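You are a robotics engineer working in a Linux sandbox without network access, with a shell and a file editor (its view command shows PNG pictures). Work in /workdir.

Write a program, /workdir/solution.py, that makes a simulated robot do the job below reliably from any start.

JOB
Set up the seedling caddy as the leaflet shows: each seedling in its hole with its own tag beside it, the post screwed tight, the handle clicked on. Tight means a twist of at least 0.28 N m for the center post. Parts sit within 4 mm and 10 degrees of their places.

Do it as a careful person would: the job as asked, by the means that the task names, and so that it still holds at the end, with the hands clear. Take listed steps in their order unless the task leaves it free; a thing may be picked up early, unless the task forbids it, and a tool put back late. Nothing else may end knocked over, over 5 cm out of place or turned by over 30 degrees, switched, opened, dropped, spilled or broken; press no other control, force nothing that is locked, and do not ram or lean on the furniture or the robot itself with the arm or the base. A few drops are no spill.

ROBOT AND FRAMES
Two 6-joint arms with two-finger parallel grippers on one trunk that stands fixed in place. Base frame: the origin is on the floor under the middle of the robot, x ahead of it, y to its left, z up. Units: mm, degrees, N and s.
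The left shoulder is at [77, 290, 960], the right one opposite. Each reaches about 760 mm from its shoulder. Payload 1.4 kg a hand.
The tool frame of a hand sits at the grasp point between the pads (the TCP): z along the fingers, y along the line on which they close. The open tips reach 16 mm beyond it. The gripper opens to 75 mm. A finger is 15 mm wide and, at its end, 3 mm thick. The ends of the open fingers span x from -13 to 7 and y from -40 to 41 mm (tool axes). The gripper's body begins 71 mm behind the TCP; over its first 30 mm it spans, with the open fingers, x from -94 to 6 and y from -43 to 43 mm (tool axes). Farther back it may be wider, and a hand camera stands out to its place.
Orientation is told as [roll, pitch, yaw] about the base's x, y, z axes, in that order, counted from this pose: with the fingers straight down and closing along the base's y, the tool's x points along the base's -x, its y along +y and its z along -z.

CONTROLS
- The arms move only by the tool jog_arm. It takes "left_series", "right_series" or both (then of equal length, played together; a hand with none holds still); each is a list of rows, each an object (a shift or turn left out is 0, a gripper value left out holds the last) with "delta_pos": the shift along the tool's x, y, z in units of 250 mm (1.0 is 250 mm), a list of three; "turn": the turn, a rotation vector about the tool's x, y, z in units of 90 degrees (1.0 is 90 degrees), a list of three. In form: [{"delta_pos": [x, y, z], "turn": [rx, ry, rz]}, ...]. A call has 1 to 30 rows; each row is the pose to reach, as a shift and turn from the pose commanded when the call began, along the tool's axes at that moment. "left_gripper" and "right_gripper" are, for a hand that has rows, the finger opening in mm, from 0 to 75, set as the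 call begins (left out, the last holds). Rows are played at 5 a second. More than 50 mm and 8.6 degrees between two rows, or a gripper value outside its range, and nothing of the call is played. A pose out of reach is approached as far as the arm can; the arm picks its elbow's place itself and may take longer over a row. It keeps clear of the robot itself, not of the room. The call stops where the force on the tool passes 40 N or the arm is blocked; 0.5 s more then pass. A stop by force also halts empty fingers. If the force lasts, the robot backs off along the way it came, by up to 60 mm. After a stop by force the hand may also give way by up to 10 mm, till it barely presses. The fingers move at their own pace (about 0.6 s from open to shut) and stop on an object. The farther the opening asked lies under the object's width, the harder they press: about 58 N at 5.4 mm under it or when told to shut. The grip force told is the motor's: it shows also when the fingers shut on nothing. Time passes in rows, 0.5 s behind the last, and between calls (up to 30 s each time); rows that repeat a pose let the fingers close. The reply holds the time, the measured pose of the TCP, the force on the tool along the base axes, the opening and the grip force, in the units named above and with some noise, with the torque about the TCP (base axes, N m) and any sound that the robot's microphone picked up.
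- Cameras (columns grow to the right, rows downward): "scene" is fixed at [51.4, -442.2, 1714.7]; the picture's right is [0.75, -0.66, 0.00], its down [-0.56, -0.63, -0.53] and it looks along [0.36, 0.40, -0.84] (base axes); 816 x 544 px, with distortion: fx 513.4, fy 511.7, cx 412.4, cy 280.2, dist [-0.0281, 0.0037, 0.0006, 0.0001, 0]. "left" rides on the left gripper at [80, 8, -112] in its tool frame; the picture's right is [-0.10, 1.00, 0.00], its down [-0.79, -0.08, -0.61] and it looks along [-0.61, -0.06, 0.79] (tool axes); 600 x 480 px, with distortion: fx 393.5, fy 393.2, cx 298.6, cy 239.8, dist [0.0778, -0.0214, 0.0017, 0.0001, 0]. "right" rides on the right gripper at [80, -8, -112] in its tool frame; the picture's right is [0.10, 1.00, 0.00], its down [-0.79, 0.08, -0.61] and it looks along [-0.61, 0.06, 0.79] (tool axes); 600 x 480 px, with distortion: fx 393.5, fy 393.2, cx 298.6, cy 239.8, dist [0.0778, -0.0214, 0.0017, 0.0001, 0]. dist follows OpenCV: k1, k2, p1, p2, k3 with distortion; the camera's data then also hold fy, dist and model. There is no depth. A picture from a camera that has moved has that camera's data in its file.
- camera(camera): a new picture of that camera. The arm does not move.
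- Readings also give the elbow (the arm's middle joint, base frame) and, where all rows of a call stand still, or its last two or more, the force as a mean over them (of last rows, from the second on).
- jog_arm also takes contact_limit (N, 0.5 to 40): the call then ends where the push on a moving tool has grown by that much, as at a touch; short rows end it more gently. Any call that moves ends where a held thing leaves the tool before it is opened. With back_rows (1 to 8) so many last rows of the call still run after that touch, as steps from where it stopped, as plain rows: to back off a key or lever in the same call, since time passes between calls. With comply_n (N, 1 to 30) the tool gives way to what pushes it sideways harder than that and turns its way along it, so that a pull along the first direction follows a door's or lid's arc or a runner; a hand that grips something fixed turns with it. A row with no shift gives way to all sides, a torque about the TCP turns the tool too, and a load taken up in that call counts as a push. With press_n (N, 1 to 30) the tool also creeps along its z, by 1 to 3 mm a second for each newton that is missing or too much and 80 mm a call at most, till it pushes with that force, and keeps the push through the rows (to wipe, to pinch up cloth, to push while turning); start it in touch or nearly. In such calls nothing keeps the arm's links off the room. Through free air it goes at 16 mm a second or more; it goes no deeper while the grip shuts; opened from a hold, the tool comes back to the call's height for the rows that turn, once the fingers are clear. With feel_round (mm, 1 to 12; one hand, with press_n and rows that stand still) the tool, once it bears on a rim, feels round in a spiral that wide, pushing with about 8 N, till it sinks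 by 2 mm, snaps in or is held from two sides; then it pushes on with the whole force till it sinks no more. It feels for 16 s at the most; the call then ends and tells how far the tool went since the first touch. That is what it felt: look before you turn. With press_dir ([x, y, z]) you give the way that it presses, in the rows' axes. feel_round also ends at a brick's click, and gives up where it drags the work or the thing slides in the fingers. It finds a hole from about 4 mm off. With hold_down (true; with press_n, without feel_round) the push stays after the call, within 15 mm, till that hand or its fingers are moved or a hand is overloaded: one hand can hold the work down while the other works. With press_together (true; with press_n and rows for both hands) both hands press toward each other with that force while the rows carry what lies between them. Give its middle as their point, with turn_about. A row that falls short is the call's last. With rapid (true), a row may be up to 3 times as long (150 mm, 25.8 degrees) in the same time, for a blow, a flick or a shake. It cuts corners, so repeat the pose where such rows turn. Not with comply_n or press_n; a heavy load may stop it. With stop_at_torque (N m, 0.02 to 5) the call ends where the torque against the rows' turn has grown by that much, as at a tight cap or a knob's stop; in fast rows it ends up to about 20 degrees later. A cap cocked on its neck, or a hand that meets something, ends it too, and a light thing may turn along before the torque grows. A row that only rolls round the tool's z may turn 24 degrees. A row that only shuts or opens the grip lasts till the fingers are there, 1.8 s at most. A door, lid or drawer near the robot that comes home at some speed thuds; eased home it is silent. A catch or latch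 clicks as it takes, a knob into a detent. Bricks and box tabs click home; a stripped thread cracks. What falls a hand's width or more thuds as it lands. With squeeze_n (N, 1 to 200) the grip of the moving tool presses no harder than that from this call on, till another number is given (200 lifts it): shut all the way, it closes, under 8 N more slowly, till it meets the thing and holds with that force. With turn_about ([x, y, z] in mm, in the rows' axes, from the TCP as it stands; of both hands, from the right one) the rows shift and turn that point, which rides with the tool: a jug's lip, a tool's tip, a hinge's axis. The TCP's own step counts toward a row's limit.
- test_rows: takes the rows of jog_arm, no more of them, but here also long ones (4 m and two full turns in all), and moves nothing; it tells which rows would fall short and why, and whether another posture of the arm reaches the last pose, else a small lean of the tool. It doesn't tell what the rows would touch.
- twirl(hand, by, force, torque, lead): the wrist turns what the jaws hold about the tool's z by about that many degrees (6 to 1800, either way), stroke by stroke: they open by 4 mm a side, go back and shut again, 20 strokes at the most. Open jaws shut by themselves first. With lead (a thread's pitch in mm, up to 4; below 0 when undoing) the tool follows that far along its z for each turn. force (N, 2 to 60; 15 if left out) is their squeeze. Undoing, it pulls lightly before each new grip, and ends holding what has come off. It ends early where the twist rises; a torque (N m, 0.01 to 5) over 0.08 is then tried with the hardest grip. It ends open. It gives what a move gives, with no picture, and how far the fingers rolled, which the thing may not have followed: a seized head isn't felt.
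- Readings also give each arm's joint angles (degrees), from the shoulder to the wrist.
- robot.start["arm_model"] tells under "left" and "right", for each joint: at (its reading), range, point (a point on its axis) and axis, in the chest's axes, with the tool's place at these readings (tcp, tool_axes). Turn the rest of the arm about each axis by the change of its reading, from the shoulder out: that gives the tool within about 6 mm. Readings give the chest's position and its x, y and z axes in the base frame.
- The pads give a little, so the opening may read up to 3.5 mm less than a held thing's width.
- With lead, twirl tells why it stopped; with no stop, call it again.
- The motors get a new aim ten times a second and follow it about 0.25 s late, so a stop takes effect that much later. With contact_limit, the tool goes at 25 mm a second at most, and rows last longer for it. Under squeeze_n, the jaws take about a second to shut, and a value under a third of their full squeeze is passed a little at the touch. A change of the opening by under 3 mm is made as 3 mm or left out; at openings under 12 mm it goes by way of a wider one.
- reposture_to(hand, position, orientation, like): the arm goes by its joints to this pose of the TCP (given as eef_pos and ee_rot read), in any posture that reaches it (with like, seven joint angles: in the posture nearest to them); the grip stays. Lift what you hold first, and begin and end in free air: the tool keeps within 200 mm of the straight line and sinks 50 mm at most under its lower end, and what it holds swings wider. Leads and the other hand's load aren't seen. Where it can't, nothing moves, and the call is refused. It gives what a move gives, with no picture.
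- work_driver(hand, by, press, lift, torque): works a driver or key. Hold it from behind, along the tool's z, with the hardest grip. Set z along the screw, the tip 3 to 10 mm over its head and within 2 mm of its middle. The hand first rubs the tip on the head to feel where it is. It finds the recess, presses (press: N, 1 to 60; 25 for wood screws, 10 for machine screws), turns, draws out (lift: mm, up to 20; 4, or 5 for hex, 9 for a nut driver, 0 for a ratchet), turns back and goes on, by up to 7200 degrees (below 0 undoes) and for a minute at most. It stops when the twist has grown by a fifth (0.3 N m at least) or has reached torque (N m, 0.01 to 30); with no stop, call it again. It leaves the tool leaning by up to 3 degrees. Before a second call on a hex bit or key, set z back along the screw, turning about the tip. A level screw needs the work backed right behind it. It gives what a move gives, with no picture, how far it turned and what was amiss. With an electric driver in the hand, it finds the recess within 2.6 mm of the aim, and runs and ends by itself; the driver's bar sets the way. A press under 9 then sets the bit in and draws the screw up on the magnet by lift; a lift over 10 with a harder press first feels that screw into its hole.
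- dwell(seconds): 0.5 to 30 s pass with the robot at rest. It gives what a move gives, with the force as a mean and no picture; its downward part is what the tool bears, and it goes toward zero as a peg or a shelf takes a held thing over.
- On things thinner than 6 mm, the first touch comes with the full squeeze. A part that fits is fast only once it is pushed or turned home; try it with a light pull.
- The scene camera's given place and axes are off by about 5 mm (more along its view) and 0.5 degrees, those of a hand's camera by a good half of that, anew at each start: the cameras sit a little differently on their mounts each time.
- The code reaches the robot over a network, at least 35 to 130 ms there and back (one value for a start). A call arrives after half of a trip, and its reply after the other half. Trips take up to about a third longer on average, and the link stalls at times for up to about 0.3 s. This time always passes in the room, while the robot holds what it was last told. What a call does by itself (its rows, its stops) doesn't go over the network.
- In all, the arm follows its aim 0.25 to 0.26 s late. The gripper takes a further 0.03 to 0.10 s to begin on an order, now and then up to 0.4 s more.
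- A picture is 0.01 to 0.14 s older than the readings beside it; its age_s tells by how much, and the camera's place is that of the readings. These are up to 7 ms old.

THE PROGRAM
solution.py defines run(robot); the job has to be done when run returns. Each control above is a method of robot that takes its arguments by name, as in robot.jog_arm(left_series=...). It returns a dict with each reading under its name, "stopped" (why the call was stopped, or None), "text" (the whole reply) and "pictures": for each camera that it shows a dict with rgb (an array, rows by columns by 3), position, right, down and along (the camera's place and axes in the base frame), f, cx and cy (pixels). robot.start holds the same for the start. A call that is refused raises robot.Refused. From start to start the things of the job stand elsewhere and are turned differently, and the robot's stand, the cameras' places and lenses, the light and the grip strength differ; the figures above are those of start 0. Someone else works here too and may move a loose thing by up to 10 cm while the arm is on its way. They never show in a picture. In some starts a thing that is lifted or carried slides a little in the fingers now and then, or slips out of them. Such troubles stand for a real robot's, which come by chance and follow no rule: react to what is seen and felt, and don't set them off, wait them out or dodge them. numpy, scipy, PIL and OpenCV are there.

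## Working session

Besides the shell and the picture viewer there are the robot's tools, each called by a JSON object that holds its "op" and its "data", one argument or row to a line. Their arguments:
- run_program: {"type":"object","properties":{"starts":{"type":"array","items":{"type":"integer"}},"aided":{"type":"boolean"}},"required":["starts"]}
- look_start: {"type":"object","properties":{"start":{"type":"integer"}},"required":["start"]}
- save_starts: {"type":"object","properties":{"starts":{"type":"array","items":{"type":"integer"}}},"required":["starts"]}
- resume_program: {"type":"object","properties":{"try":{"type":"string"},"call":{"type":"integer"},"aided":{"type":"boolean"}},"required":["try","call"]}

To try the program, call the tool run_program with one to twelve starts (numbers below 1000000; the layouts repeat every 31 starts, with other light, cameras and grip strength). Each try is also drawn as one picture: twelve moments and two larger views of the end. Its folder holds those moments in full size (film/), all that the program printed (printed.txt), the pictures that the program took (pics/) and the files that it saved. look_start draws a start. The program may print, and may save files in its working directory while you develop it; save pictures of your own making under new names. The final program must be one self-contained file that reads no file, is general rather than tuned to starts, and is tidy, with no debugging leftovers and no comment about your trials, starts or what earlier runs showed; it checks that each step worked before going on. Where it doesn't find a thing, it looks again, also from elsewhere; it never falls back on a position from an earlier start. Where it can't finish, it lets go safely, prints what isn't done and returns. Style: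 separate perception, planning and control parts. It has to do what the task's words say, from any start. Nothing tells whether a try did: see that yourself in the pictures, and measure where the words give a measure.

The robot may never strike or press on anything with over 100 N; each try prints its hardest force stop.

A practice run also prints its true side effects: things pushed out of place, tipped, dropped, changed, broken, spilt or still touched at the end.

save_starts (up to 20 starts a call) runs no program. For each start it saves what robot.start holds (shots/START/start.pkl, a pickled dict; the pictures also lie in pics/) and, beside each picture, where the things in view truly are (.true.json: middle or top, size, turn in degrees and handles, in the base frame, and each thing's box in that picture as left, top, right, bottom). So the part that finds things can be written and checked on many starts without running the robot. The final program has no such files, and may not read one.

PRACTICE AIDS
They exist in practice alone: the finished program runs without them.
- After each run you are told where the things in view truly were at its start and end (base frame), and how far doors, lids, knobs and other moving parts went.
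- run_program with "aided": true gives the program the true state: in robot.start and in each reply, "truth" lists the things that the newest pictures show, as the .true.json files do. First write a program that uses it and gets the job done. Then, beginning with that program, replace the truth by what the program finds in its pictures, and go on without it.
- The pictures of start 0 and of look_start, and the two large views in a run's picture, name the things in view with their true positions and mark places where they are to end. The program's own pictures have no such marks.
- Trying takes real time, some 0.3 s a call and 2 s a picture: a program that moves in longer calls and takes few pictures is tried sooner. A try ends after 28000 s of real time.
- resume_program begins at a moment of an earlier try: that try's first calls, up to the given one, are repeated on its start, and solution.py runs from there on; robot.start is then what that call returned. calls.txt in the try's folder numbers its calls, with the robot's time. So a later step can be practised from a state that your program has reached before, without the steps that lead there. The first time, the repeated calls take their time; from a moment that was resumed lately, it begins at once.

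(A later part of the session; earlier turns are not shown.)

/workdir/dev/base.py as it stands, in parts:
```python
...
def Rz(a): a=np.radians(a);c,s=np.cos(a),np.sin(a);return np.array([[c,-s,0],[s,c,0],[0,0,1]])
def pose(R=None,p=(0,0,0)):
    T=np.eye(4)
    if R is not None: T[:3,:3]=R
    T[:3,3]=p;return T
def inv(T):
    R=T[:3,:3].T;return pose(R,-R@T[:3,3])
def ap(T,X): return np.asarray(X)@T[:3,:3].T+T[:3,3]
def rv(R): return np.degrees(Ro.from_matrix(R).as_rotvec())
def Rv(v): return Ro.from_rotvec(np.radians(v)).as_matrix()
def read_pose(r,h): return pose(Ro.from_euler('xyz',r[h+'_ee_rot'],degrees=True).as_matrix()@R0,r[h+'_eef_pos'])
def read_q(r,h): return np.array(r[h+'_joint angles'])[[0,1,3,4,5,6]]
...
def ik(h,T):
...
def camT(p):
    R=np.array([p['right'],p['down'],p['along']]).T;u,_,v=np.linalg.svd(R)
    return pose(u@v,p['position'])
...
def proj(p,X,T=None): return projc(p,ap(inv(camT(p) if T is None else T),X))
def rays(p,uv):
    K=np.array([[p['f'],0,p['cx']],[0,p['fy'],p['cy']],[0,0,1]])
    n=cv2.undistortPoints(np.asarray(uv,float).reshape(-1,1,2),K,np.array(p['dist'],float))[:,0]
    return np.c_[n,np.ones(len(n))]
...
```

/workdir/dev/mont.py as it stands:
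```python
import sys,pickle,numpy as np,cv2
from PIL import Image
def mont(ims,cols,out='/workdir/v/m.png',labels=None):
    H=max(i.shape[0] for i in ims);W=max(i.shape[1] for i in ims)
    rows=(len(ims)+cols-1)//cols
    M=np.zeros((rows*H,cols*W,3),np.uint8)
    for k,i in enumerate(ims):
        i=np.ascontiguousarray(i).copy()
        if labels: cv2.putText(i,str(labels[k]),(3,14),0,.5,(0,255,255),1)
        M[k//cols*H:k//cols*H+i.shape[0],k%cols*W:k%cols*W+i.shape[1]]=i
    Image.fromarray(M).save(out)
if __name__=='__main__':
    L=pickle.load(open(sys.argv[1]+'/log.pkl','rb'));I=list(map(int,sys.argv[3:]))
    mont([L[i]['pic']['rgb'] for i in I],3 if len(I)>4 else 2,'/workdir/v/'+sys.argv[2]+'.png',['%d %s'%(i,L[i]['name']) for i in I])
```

View /workdir/v/a.png

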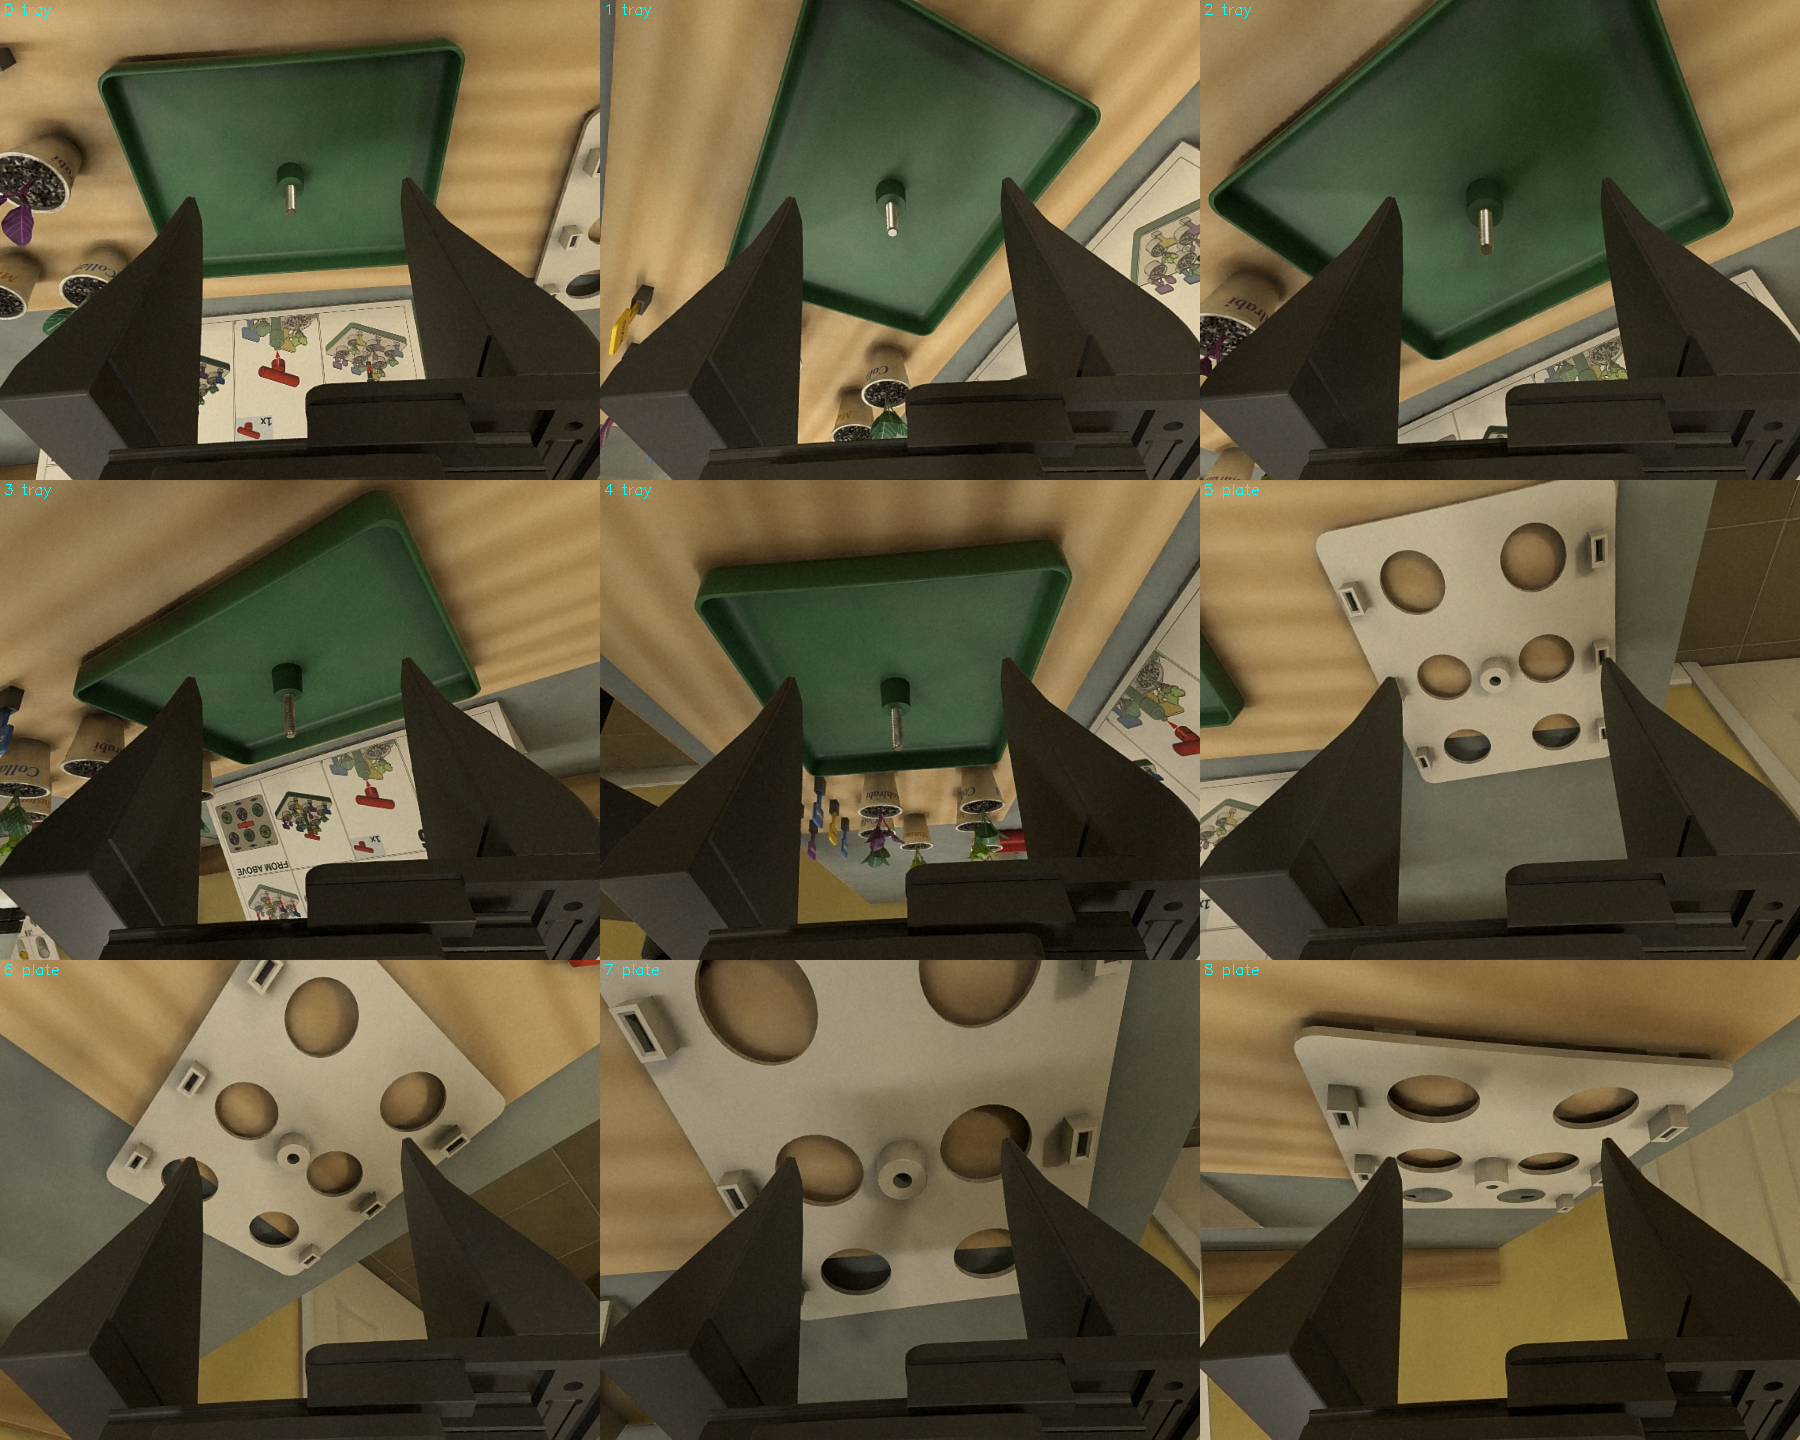

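View /workdir/v/b.png

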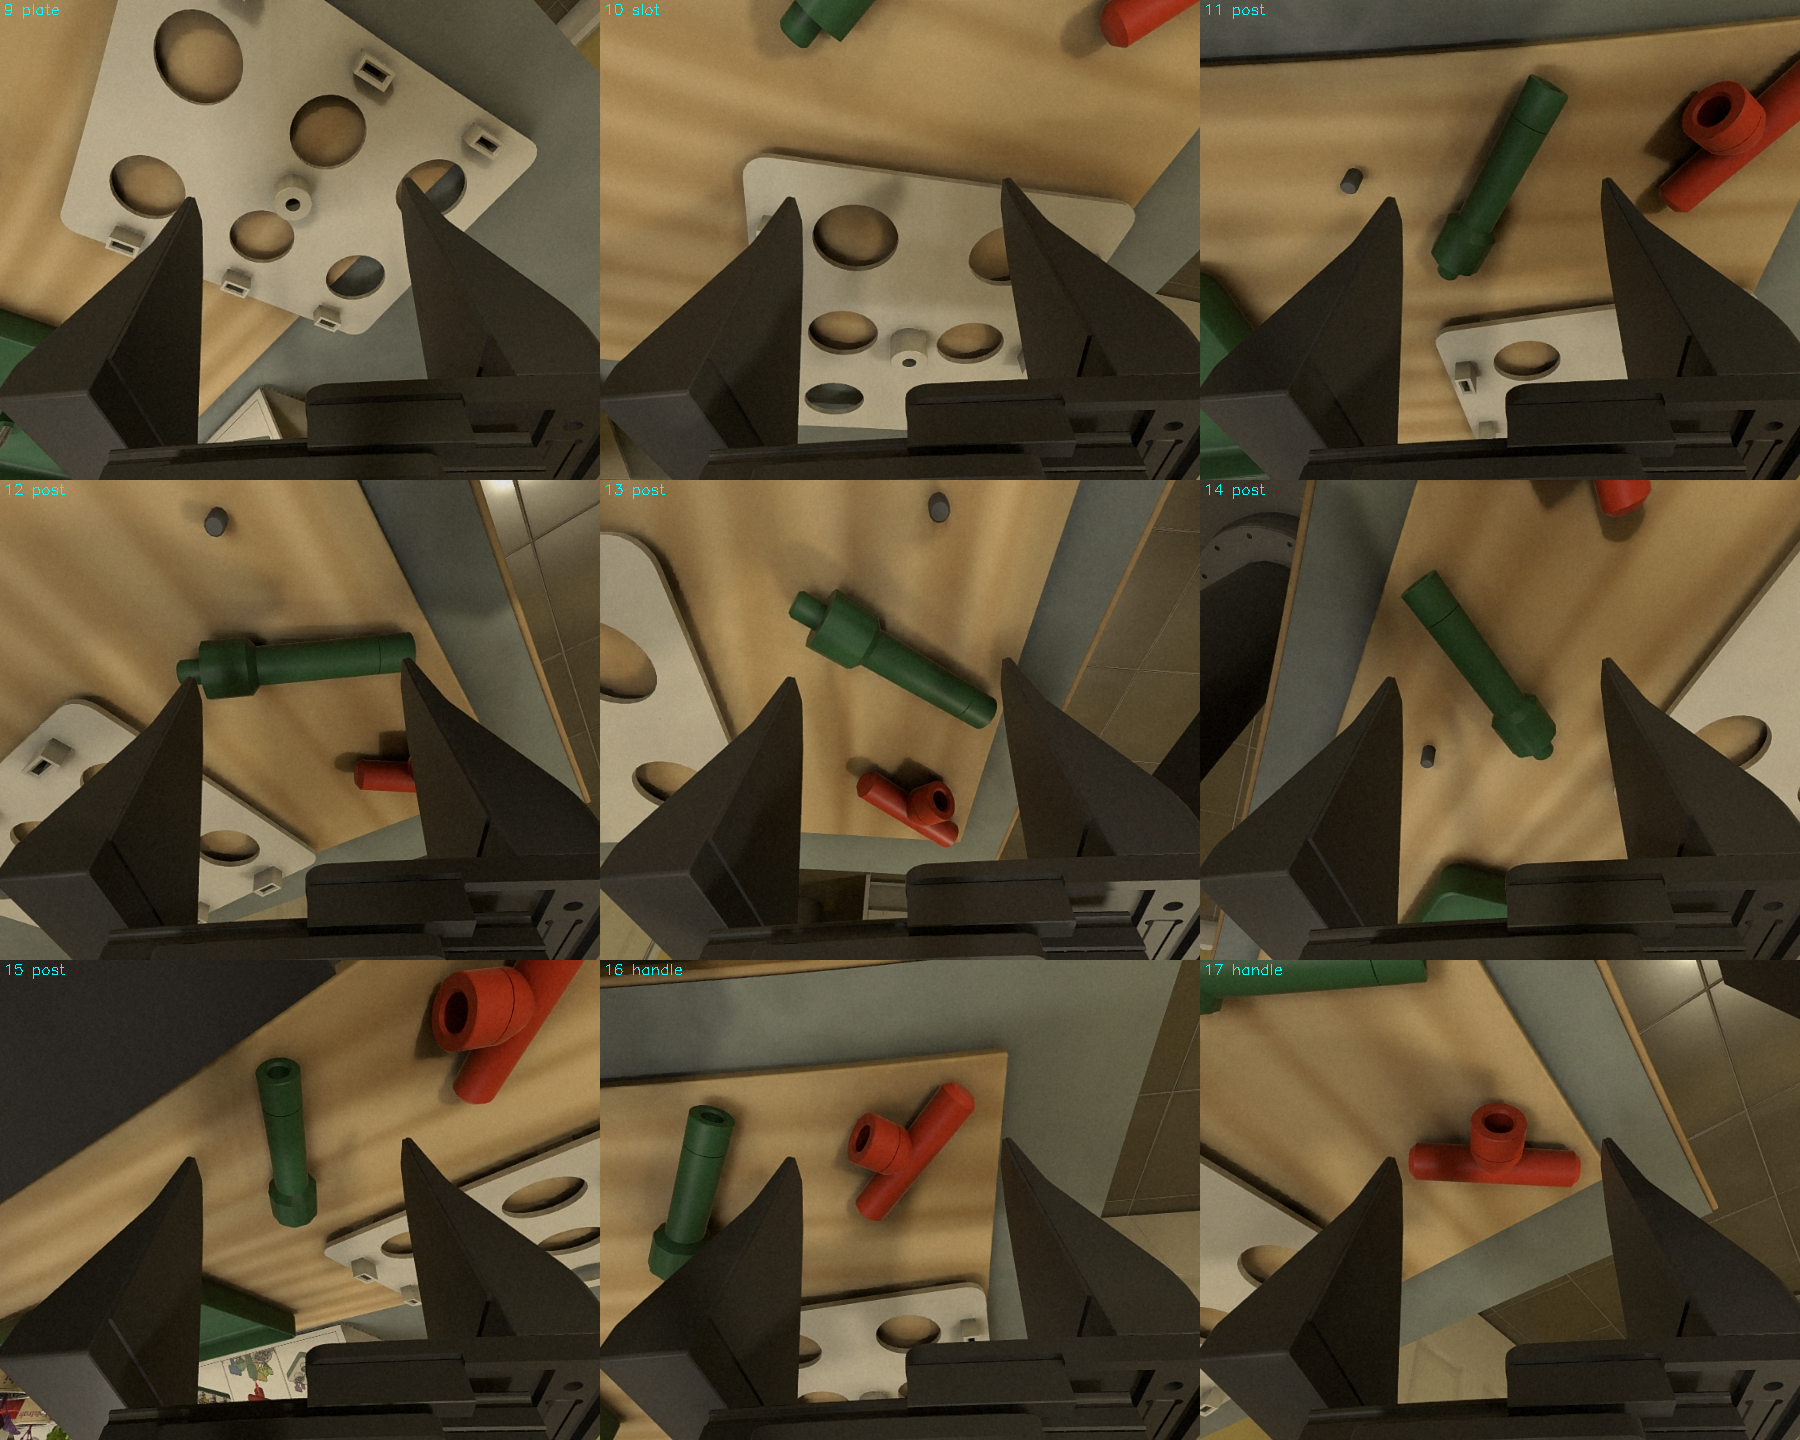

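View /workdir/v/c.png

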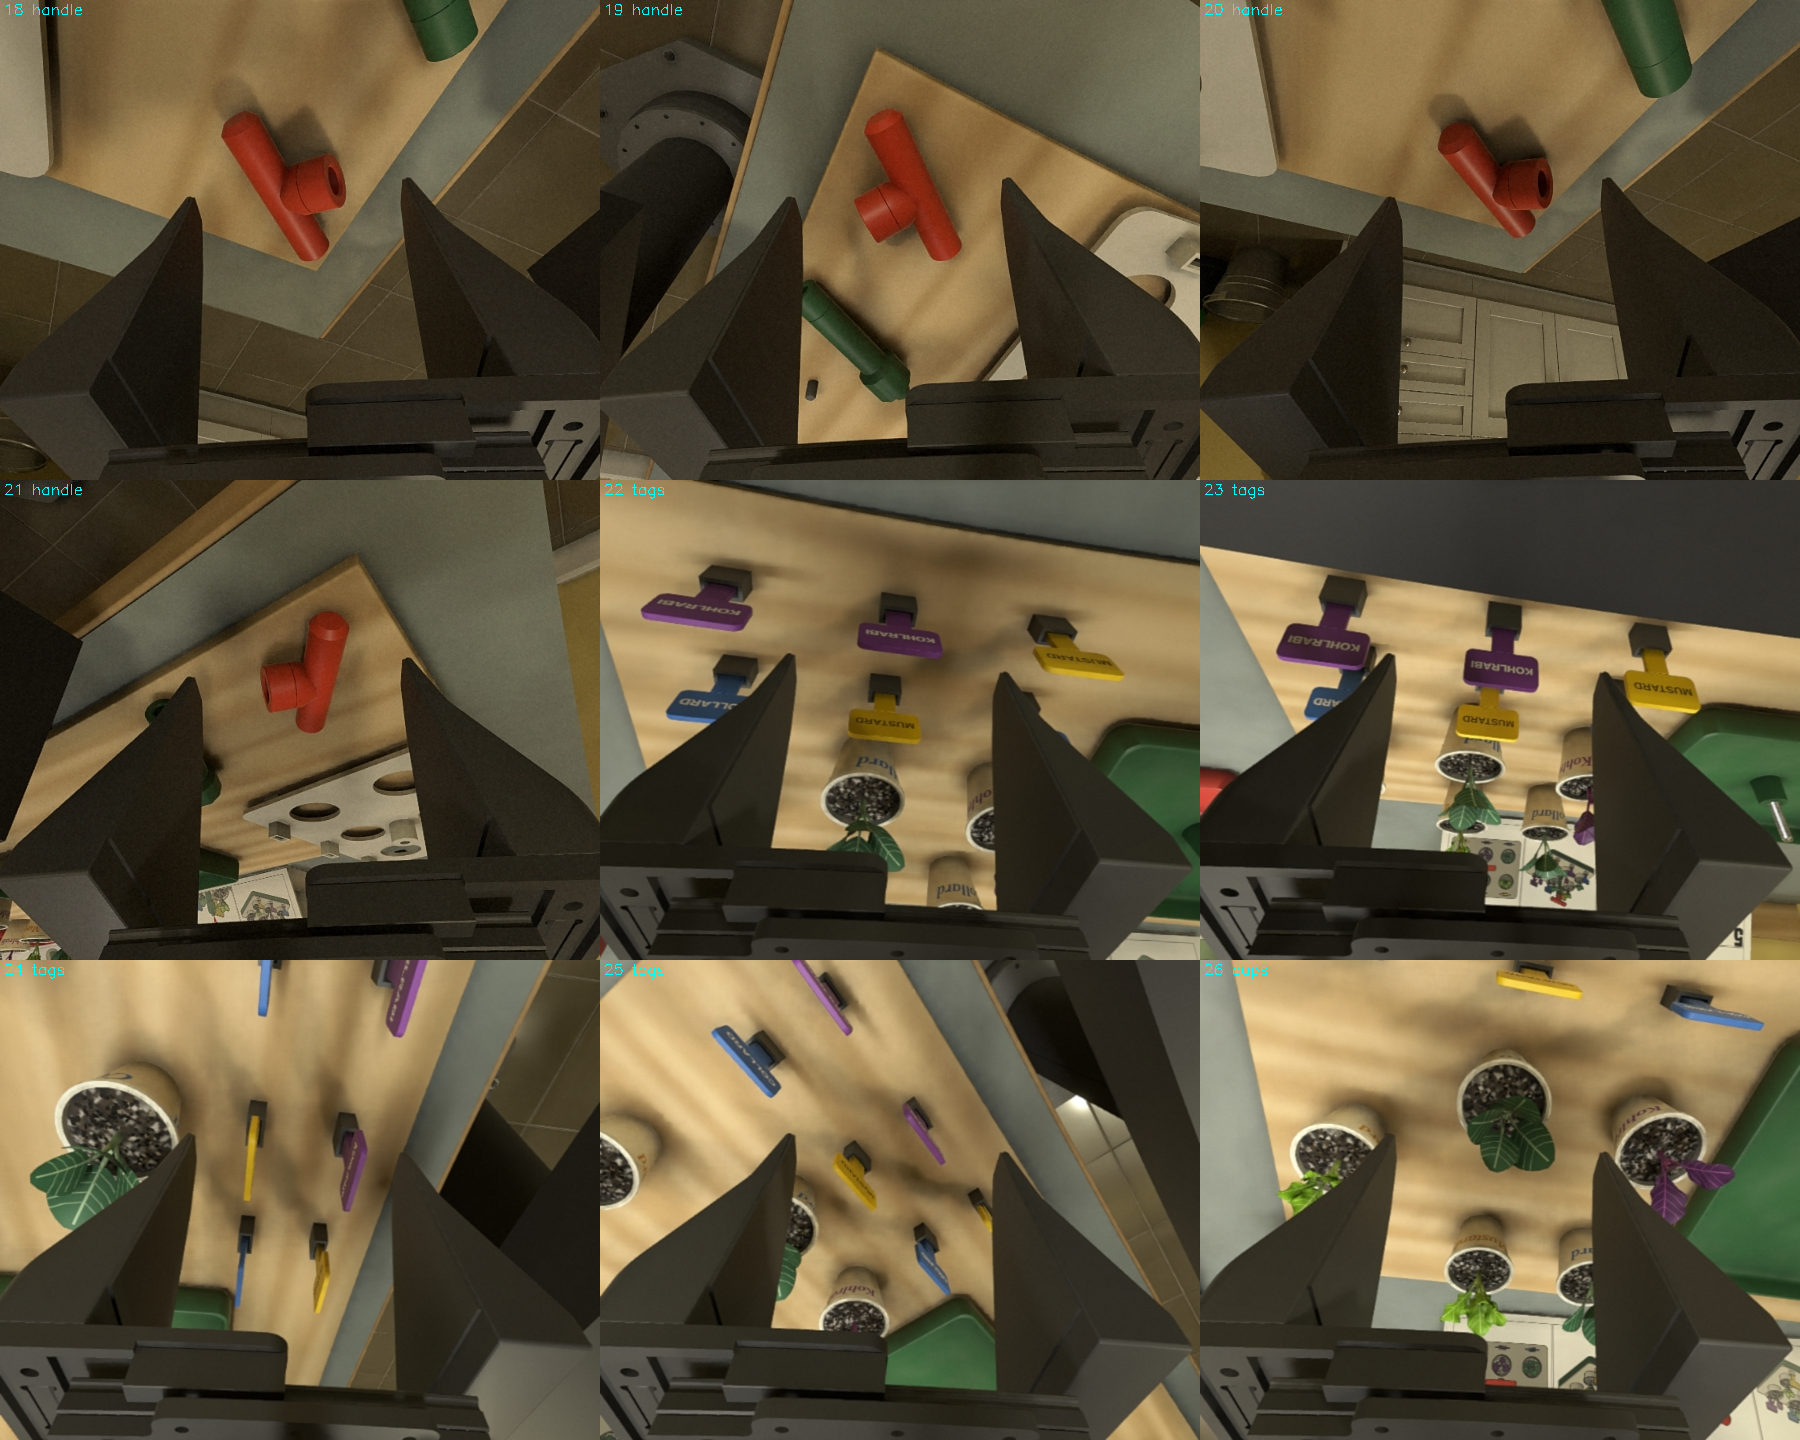

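View /workdir/v/d.png

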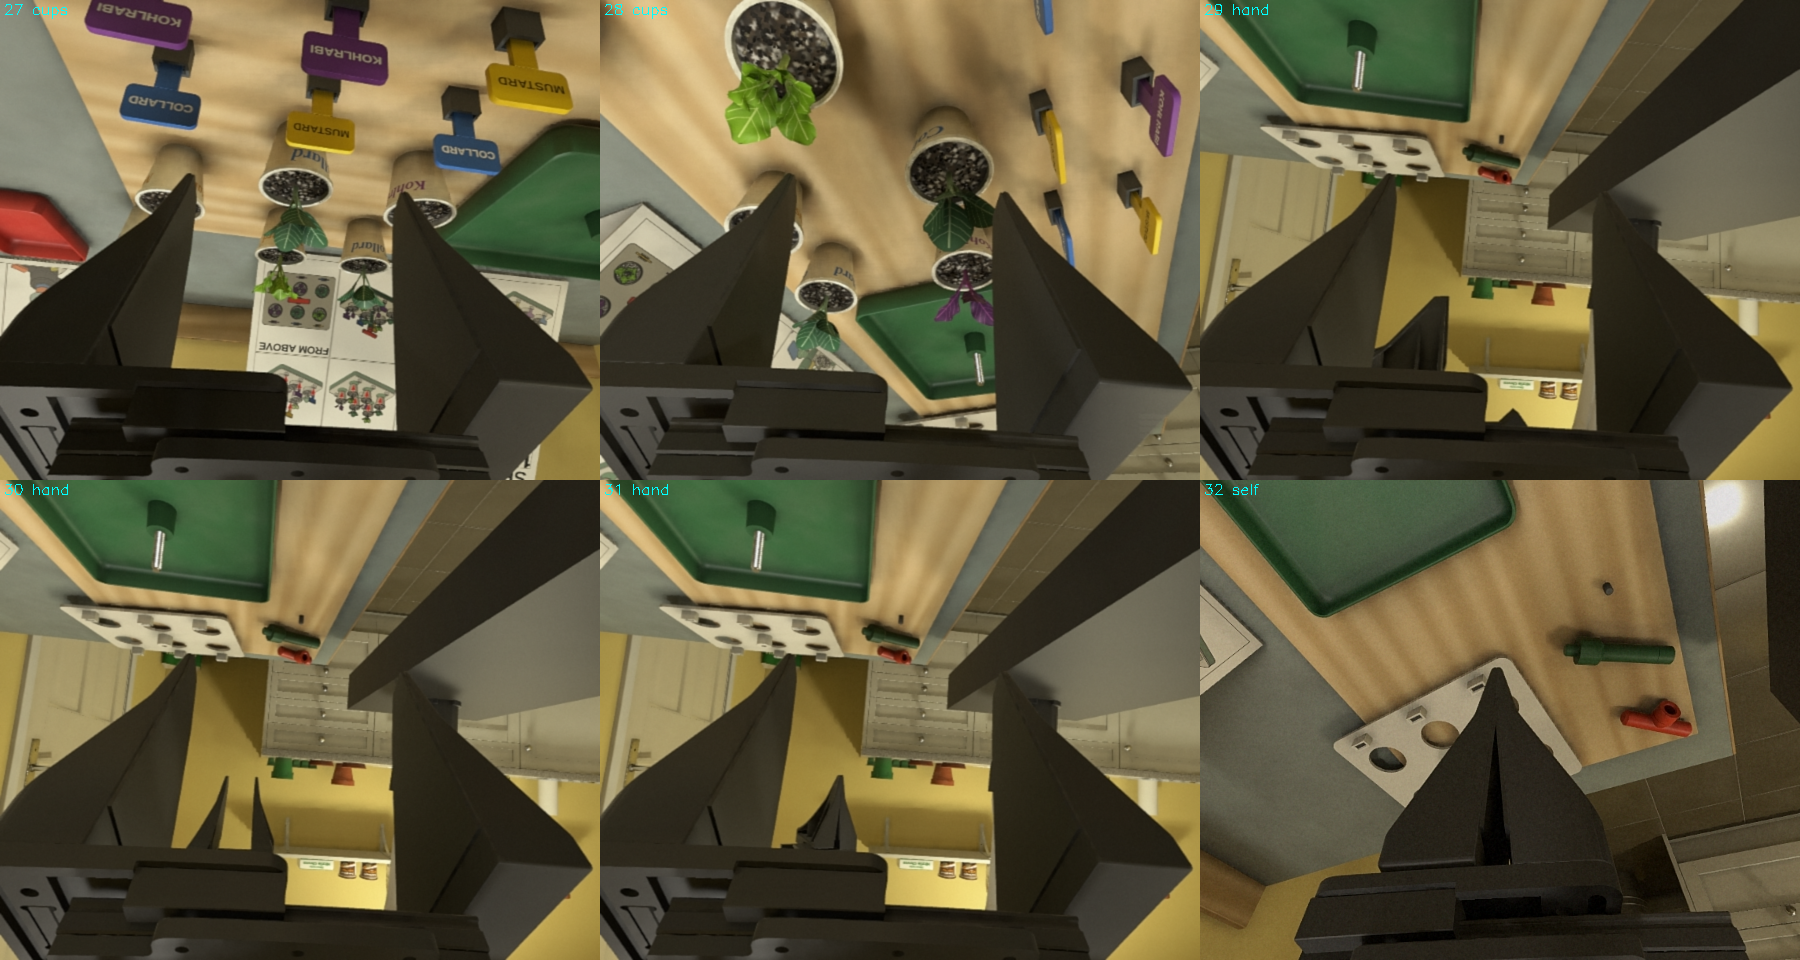

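```bash
cd /workdir/dev; cat > t.py <<'E'
from base import *
from mont import mont
L=pickle.load(open('../runs/005_start4/log.pkl','rb'))
# hand-picked hole centres of picture 5 and outline
p=L[5]['pic']
# lines by two points each
def line(a,b):
    r=rays(p,[a,b]);return np.cross(r[0],r[1])
near=line((135,50),(380,1));left=line((120,72),(218,293));far=line((235,301),(400,277));right=line((415,15),(415,170))
C=[np.cross(a,b) for a,b in[(near,left),(left,far),(far,right),(right,near)]];C=np.array([c[:2]/c[2] for c in C])
O=np.array([[-122,-98,0],[122,-98,0],[122,98,0],[-122,98,0]],float)
ok,r,t=cv2.solvePnP(O,C,np.eye(3),None,flags=cv2.SOLVEPNP_IPPE)
T=inv(pose(cv2.Rodrigues(r)[0],t[:,0]))
W=pose(Rz(6),(488,419,760))@T
print(W[:3,3]-camT(p)[:3,3],rv(W[:3,:3]@camT(p)[:3,:3].T))
u,v=np.meshgrid(np.arange(-130,130,.25),np.arange(105,-105,-.25))
m=proj(p,np.stack([u,v,0*u],-1),T).astype(np.float32)
im=cv2.remap(p['rgb'],m[...,0],m[...,1],cv2.INTER_CUBIC)
for g in range(-120,130,20):
    cv2.line(im,(int((g+130)*4),0),(int((g+130)*4),900),(0,0,255),1);cv2.line(im,(0,int((105-g)*4)),(1100,int((105-g)*4)),(0,0,255),1)
mont([im],1)
E
python3 t.py
```

```text
[-6.98 -7.   -7.78] [ 1.4  -1.5   1.96]
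```

View /workdir/v/m.png

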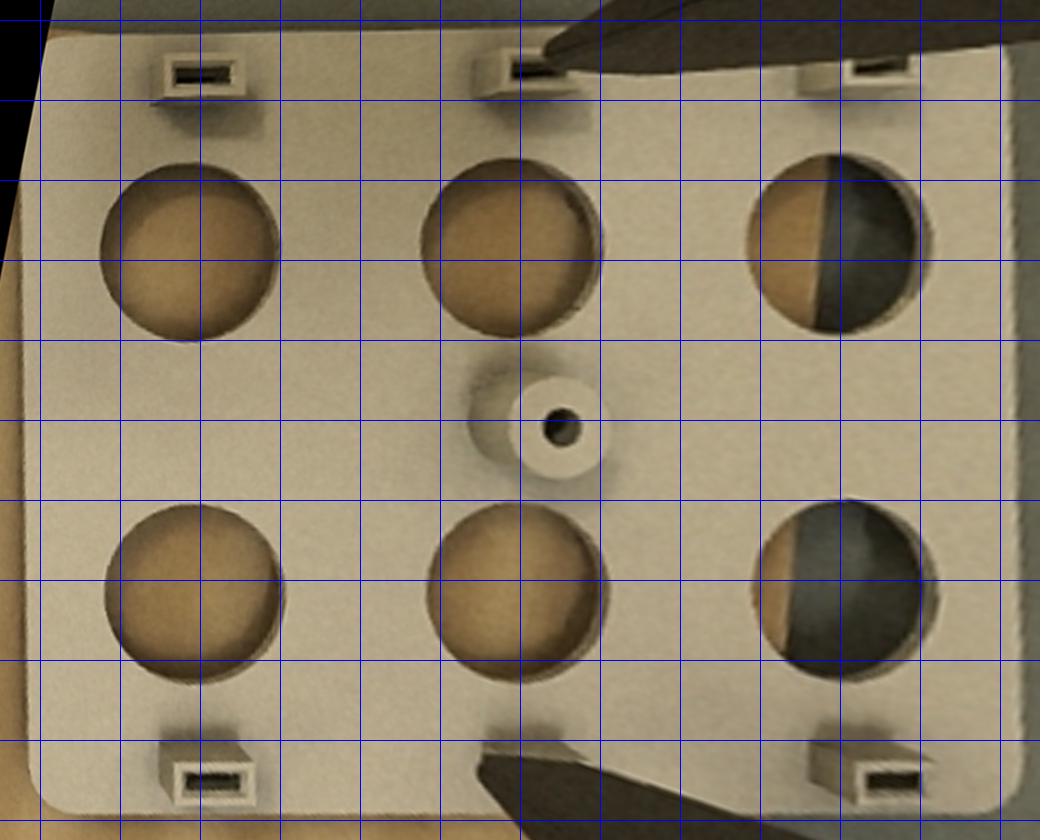

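```bash
cd /workdir/dev; cat > fitlib.py <<'E'
from base import *
from scipy.optimize import least_squares
from mont import mont
def step(T,d): return T@pose(Rv(d[3:]),d[:3])
def circle(c,r,n,sign=1):
    a=(np.arange(n)+.5)*2*np.pi/n;o=np.c_[np.cos(a),np.sin(a),0*a]
    return np.c_[np.array(c)+r*o,sign*o]
def rrect(c,a,b,r,na,nb,nc,sign=1):
    out=[]
    for s in(1,-1):
        t=(np.arange(na)+.5)/na*2-1;out.append(np.c_[t*(a-r),0*t+s*b,0*t,0*t,0*t+s,0*t])
        t=(np.arange(nb)+.5)/nb*2-1;out.append(np.c_[0*t+s*a,t*(b-r),0*t,0*t+s,0*t,0*t])
    if nc:
        k=circle((0,0,0),r,4*nc);k[:,:2]+=np.sign(k[:,3:5])*[a-r,b-r];out.append(k)
    o=np.vstack(out);o[:,:3]+=c;o[:,3:]*=sign;return o
def fingermask(rgb):
    g=cv2.GaussianBlur(rgb,(0,0),1.5).astype(int)
    m=((g.max(2)<75)&(g.max(2)-g.min(2)<22)).astype(np.uint8)
    m=cv2.morphologyEx(m,cv2.MORPH_OPEN,np.ones((3,3)))
    return m
def search(img,u,n,R,pol):
    s=np.arange(-R-1,R+2,.5);t=np.c_[-n[:,1],n[:,0]]
    pr=0
    for k in(-1.5,0,1.5):
        m=(u[:,None]+s[None,:,None]*n[:,None]+k*t[:,None]).astype(np.float32)
        pr=pr+cv2.remap(img,m[...,0],m[...,1],cv2.INTER_LINEAR,borderMode=cv2.BORDER_REPLICATE)/3
    d=pr[:,:-2]-pr[:,2:];s=s[1:-1]
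    g=np.linalg.norm(d,axis=2)
    sg=d.sum(2)*pol[:,None]
    g=np.where(sg>=0,g,0)
    pk=(g[:,1:-1]>=g[:,:-2])&(g[:,1:-1]>g[:,2:])
    sc=np.where(pk,np.sqrt(g[:,1:-1])*np.exp(-.5*(s[1:-1]/(R*.7))**2),0)
    i=sc.argmax(1)+1;r=np.arange(len(u));a,b,c=g[r,i-1],g[r,i],g[r,i+1]
    off=s[i]+.5*.5*(a-c)/np.minimum(a-2*b+c,-1e-6)
    return off,np.where(sc.max(1)>0,b,0)
E
cat > geo1.py <<'E'
from fitlib import *
L=pickle.load(open('../runs/005_start4/log.pkl','rb'))
Lm=np.zeros((480,600),np.uint8)
cv2.fillPoly(Lm,[np.array([[0,388],[184,192],[198,192],[207,225],[203,440],[302,436],[302,382],[426,375],[398,215],[398,175],[413,172],[460,245],[570,315],[600,360],[600,480],[0,480]])],1)
G=dict(hx=80,hy=43,hr=22,cr=12,th=4,hubr=12,hubh=19,bore=4.5,sx=80,sy=83,sa=10,sb=5,sh=12,ia=7,ib=2.2)
def plate(g,c):
    E=[];
    def add(e,pol,tag,vis=None):
        E.append(np.c_[e,np.full(len(e),pol),np.ones(len(e)) if vis is None else vis,np.full(len(e),tag)])
    def facing(e): return ((c-e[:,:3])*e[:,3:]).sum(1)/np.linalg.norm(c-e[:,:3],axis=1)
    add(rrect((0,0,0),122,98,g['cr'],40,32,4),1,0)
    e=rrect((0,0,-g['th']),122,98,g['cr'],40,32,4);add(e,1,1,facing(e)>.3)
    for i in(-1,0,1):
        for j in(-1,1):
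            add(circle((i*g['hx'],j*g['hy'],0),g['hr'],36,-1),1,2)
            e=circle((i*g['hx'],j*g['hy'],-g['th']),g['hr'],36,-1);add(e,1,3,facing(e)>.4)
            e=rrect((i*g['sx'],j*g['sy'],g['sh']),g['sa'],g['sb'],0,6,3,0);add(e,1,4,facing(e)>.1)
            add(rrect((i*g['sx'],j*g['sy'],g['sh']),g['ia'],g['ib'],0,6,2,0,-1),1,5)
    add(circle((0,0,g['hubh']),g['bore'],16,-1),1,6)
    e=circle((0,0,g['hubh']),g['hubr'],30);add(e,1,7,facing(e)>.1)
    return np.vstack(E)
def meas(p,T,E,R,mask):
    # T: camera in object
    X=E[:,:3];tn=np.cross([0,0,1],E[:,3:6]);u=proj(p,X,T);t=proj(p,X+tn*.1,T)-u;n=np.c_[t[:,1],-t[:,0]];n/=np.linalg.norm(n,axis=1)[:,None]
    o=proj(p,X+E[:,3:6]*.1,T)-u;n*=np.sign((n*o).sum(1))[:,None]
    ok=(E[:,7]>0)&(u[:,0]>4)&(u[:,0]<595)&(u[:,1]>4)&(u[:,1]<475)&(ap(inv(T),X)[:,2]>20)
    ui=np.clip(u,0,[599,479]).astype(int);ok&=mask[ui[:,1],ui[:,0]]==0
    img=cv2.GaussianBlur(p['rgb'].astype(np.float32),(0,0),.7)
    off,st=search(img,u,n,R,E[:,6]);ok&=st>3
    return ok,u+off[:,None]*n,n
PW=pose(Rz(6),(488,419,760))
init={5:{(-80,-43):(213,102),(-80,43):(333,76),(0,-43):(243,196),(0,43):(346,178),(80,-43):(267,266),(80,43):(356,252)},
6:{(-80,-43):(322,57),(-80,43):(412,141),(0,-43):(246,150),(0,43):(334,213),(80,-43):(188,220),(80,43):(274,269)},
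7:{(-80,-43):(157,40),(-80,43):(378,3),(0,-43):(219,210),(0,43):(385,182),(80,-43):(256,311),(80,43):(392,293)},
8:{(-80,-43):(233,139),(-80,43):(395,148),(0,-43):(229,200),(0,43):(348,202),(80,-43):(226,236),(80,43):(322,237)},
9:{(-80,-43):(149,186),(-80,43):(198,56),(0,-43):(262,236),(0,43):(328,131),(80,-43):(355,277),(80,43):(432,188)},
10:{(-80,-43):(255,238),(-80,43):(408,256),(0,-43):(243,333),(0,43):(370,343),(80,-43):(234,399)}}
Ts={}
for i,d in init.items():
    p=L[i]['pic'];ok,r,t=cv2.solvePnP(np.array([k+(0,) for k in d],float),rays(p,list(d.values()))[:,:2].copy(),np.eye(3),None,flags=cv2.SOLVEPNP_IPPE)
    Ts[i]=inv(pose(cv2.Rodrigues(r)[0],t[:,0]))
K=list(G)
for it,R in enumerate([8,6,6,5,4,3,3,2,2]):
    M={i:meas(L[i]['pic'],Ts[i],plate(G,Ts[i][:3,3]),R,Lm) for i in Ts}
    def res(x):
        g=dict(zip(K,x[:len(K)]));o=[(x[:len(K)]-np.array([G[k] for k in K]))*(100 if it<2 else .3)]
        for k,i in enumerate(Ts):
            T=step(Ts[i],x[len(K)+6*k:][:6]);ok,v,n=M[i];o.append(((proj(L[i]['pic'],plate(g,T[:3,3])[ok,:3],T)-v[ok])*n[ok]).sum(1))
        return np.concatenate(o)
    s=least_squares(res,np.r_[[G[k] for k in K],np.zeros(6*len(Ts))],loss='cauchy',f_scale=max(.4,R/5),max_nfev=8)
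    G=dict(zip(K,s.x[:len(K)]))
    for k,i in enumerate(Ts): Ts[i]=step(Ts[i],s.x[len(K)+6*k:][:6])
print({k:round(float(v),2) for k,v in G.items()},np.median(abs(s.fun)))
ims=[]
for i in Ts:
    p=L[i]['pic'];W=PW@Ts[i];Tr=read_pose(L[i]['read'],'left');Tt=W@inv(camT(p))@Tr
    print(i,read_q(L[i]['read'],'left'),'tcp err',Tt[:3,3]-Tr[:3,3],rv(W[:3,:3]@camT(p)[:3,:3].T),'dq',ik('left',Tt)-ik('left',Tr))
    im=cv2.resize(p['rgb'],None,fx=2,fy=2,interpolation=cv2.INTER_CUBIC)
    for u in proj(p,plate(G,Ts[i][:3,3])[M[i][0],:3],Ts[i]): cv2.circle(im,tuple(np.round(u*2+.5).astype(int)),1,(255,0,0),-1)
    ims.append(im[:720])
mont([ims[2]],1)
pickle.dump(Ts,open('plateT.pkl','wb'))
E
time python3 geo1.py
```

```text
{'hx': 79.94, 'hy': 42.99, 'hr': 22.59, 'cr': 12.5, 'th': 4.01, 'hubr': 12.18, 'hubh': 17.94, 'bore': 4.36, 'sx': 80.0, 'sy': 84.93, 'sa': 9.18, 'sb': 4.59, 'sh': 11.94, 'ia': 6.56, 'ib': 2.02} 0.08441226352453549
5 [-18.6  28.7  78.6  72.   89.4 -19.3] tcp err [ 2.03 -1.26 -3.76] [ 1.71 -0.07  1.3 ] dq [ 0.8  -0.09  1.   -1.5   1.64  2.08]
6 [-14.   32.   78.5  69.1  89.5  35.7] tcp err [ 1.17  3.1  -4.38] [ 1.67 -0.39  1.61] dq [ 0.11 -0.39  1.36 -1.74  1.55  1.7 ]
7 [-15.4  47.1  74.   58.2  89.6 -15.1] tcp err [ 1.87 -2.72 -3.4 ] [ 1.69 -0.12  1.42] dq [ 0.85  0.04  0.74 -1.31  1.64  2.24]
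8 [-14.1   2.6 147.2  -5.1  93.    4.5] tcp err [0.99 0.8  0.32] [ 0.22 -0.73  2.28] dq [ 0.46 -0.07  0.39 -0.93  1.63  2.21]
9 [-16.4  41.4  72.5  65.3  90.4 -66.1] tcp err [ 0.04 -3.58 -2.16] [1.98 0.   1.4 ] dq [ 1.11 -0.33  1.38 -1.51  1.95  2.47]
10 [-14.5  26.6 110.5  42.5  90.1   5.1] tcp err [ 0.98  1.43 -3.64] [ 1.81 -0.34  1.62] dq [ 0.42  0.01  0.81 -1.56  1.7   2.02]
real	0m33.206s
user	0m37.506s
sys	0m0.144s
```

View /workdir/v/m.png

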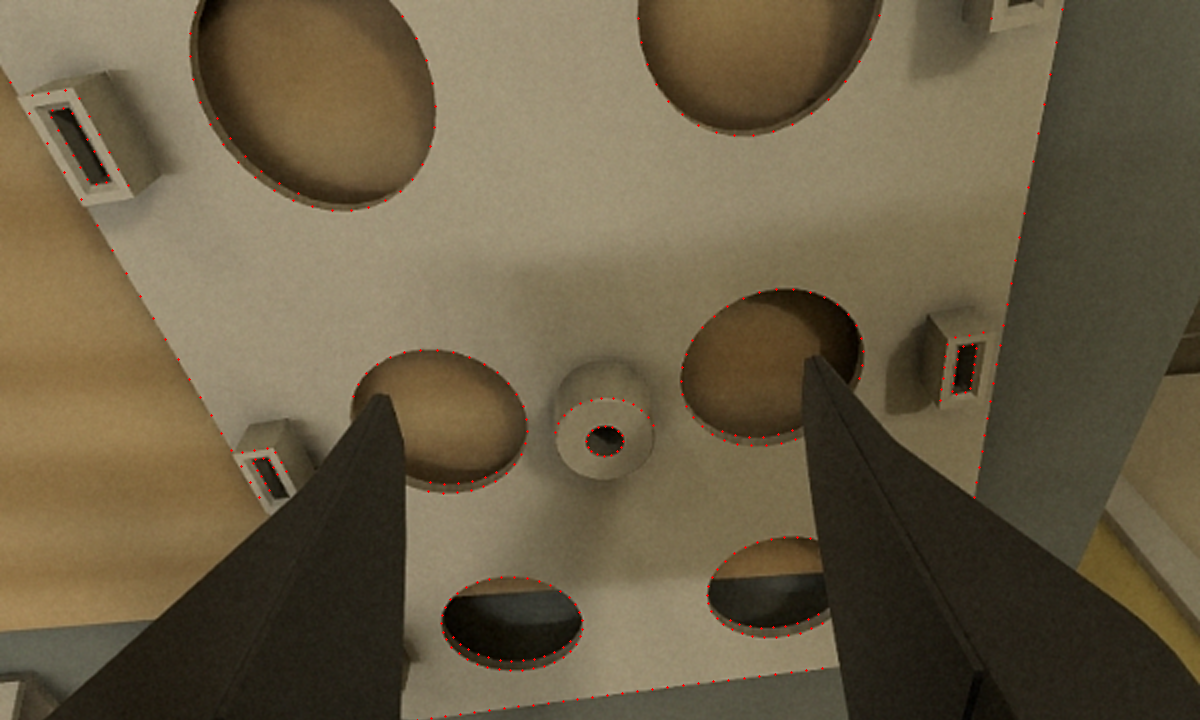

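```bash
cd /workdir/dev; cat > crop.py <<'E'
import sys,pickle,cv2,numpy as np
from mont import mont
def crop(rgb,x,y,w,h,z,gain=1):
    im=cv2.getRectSubPix(rgb,(w,h),(x+(w-1)/2,y+(h-1)/2))
    im=cv2.resize(im,None,fx=z,fy=z,interpolation=cv2.INTER_CUBIC)
    return (255*(im/255.)**(1/gain)).astype(np.uint8)
E
cat > t.py <<'E'
from crop import *
L=pickle.load(open('../runs/005_start4/log.pkl','rb'))
g=lambda i:L[i]['pic']['rgb']
mont([crop(g(3),240,170,100,100,4,1.4),crop(g(4),80,70,100,100,4,1.4),crop(g(13),185,100,100,100,4,1.4),crop(g(15),230,90,100,100,4,1.4),crop(g(15),420,5,100,100,4,1.4),crop(g(27),295,-5,100,100,4,1.2),crop(g(28),300,100,100,100,4,1.3),crop(g(8),130,50,100,100,4,1.6),crop(g(28),505,50,100,100,4,1.5)],3)
E
python3 t.py
```

```text
(no output)
```

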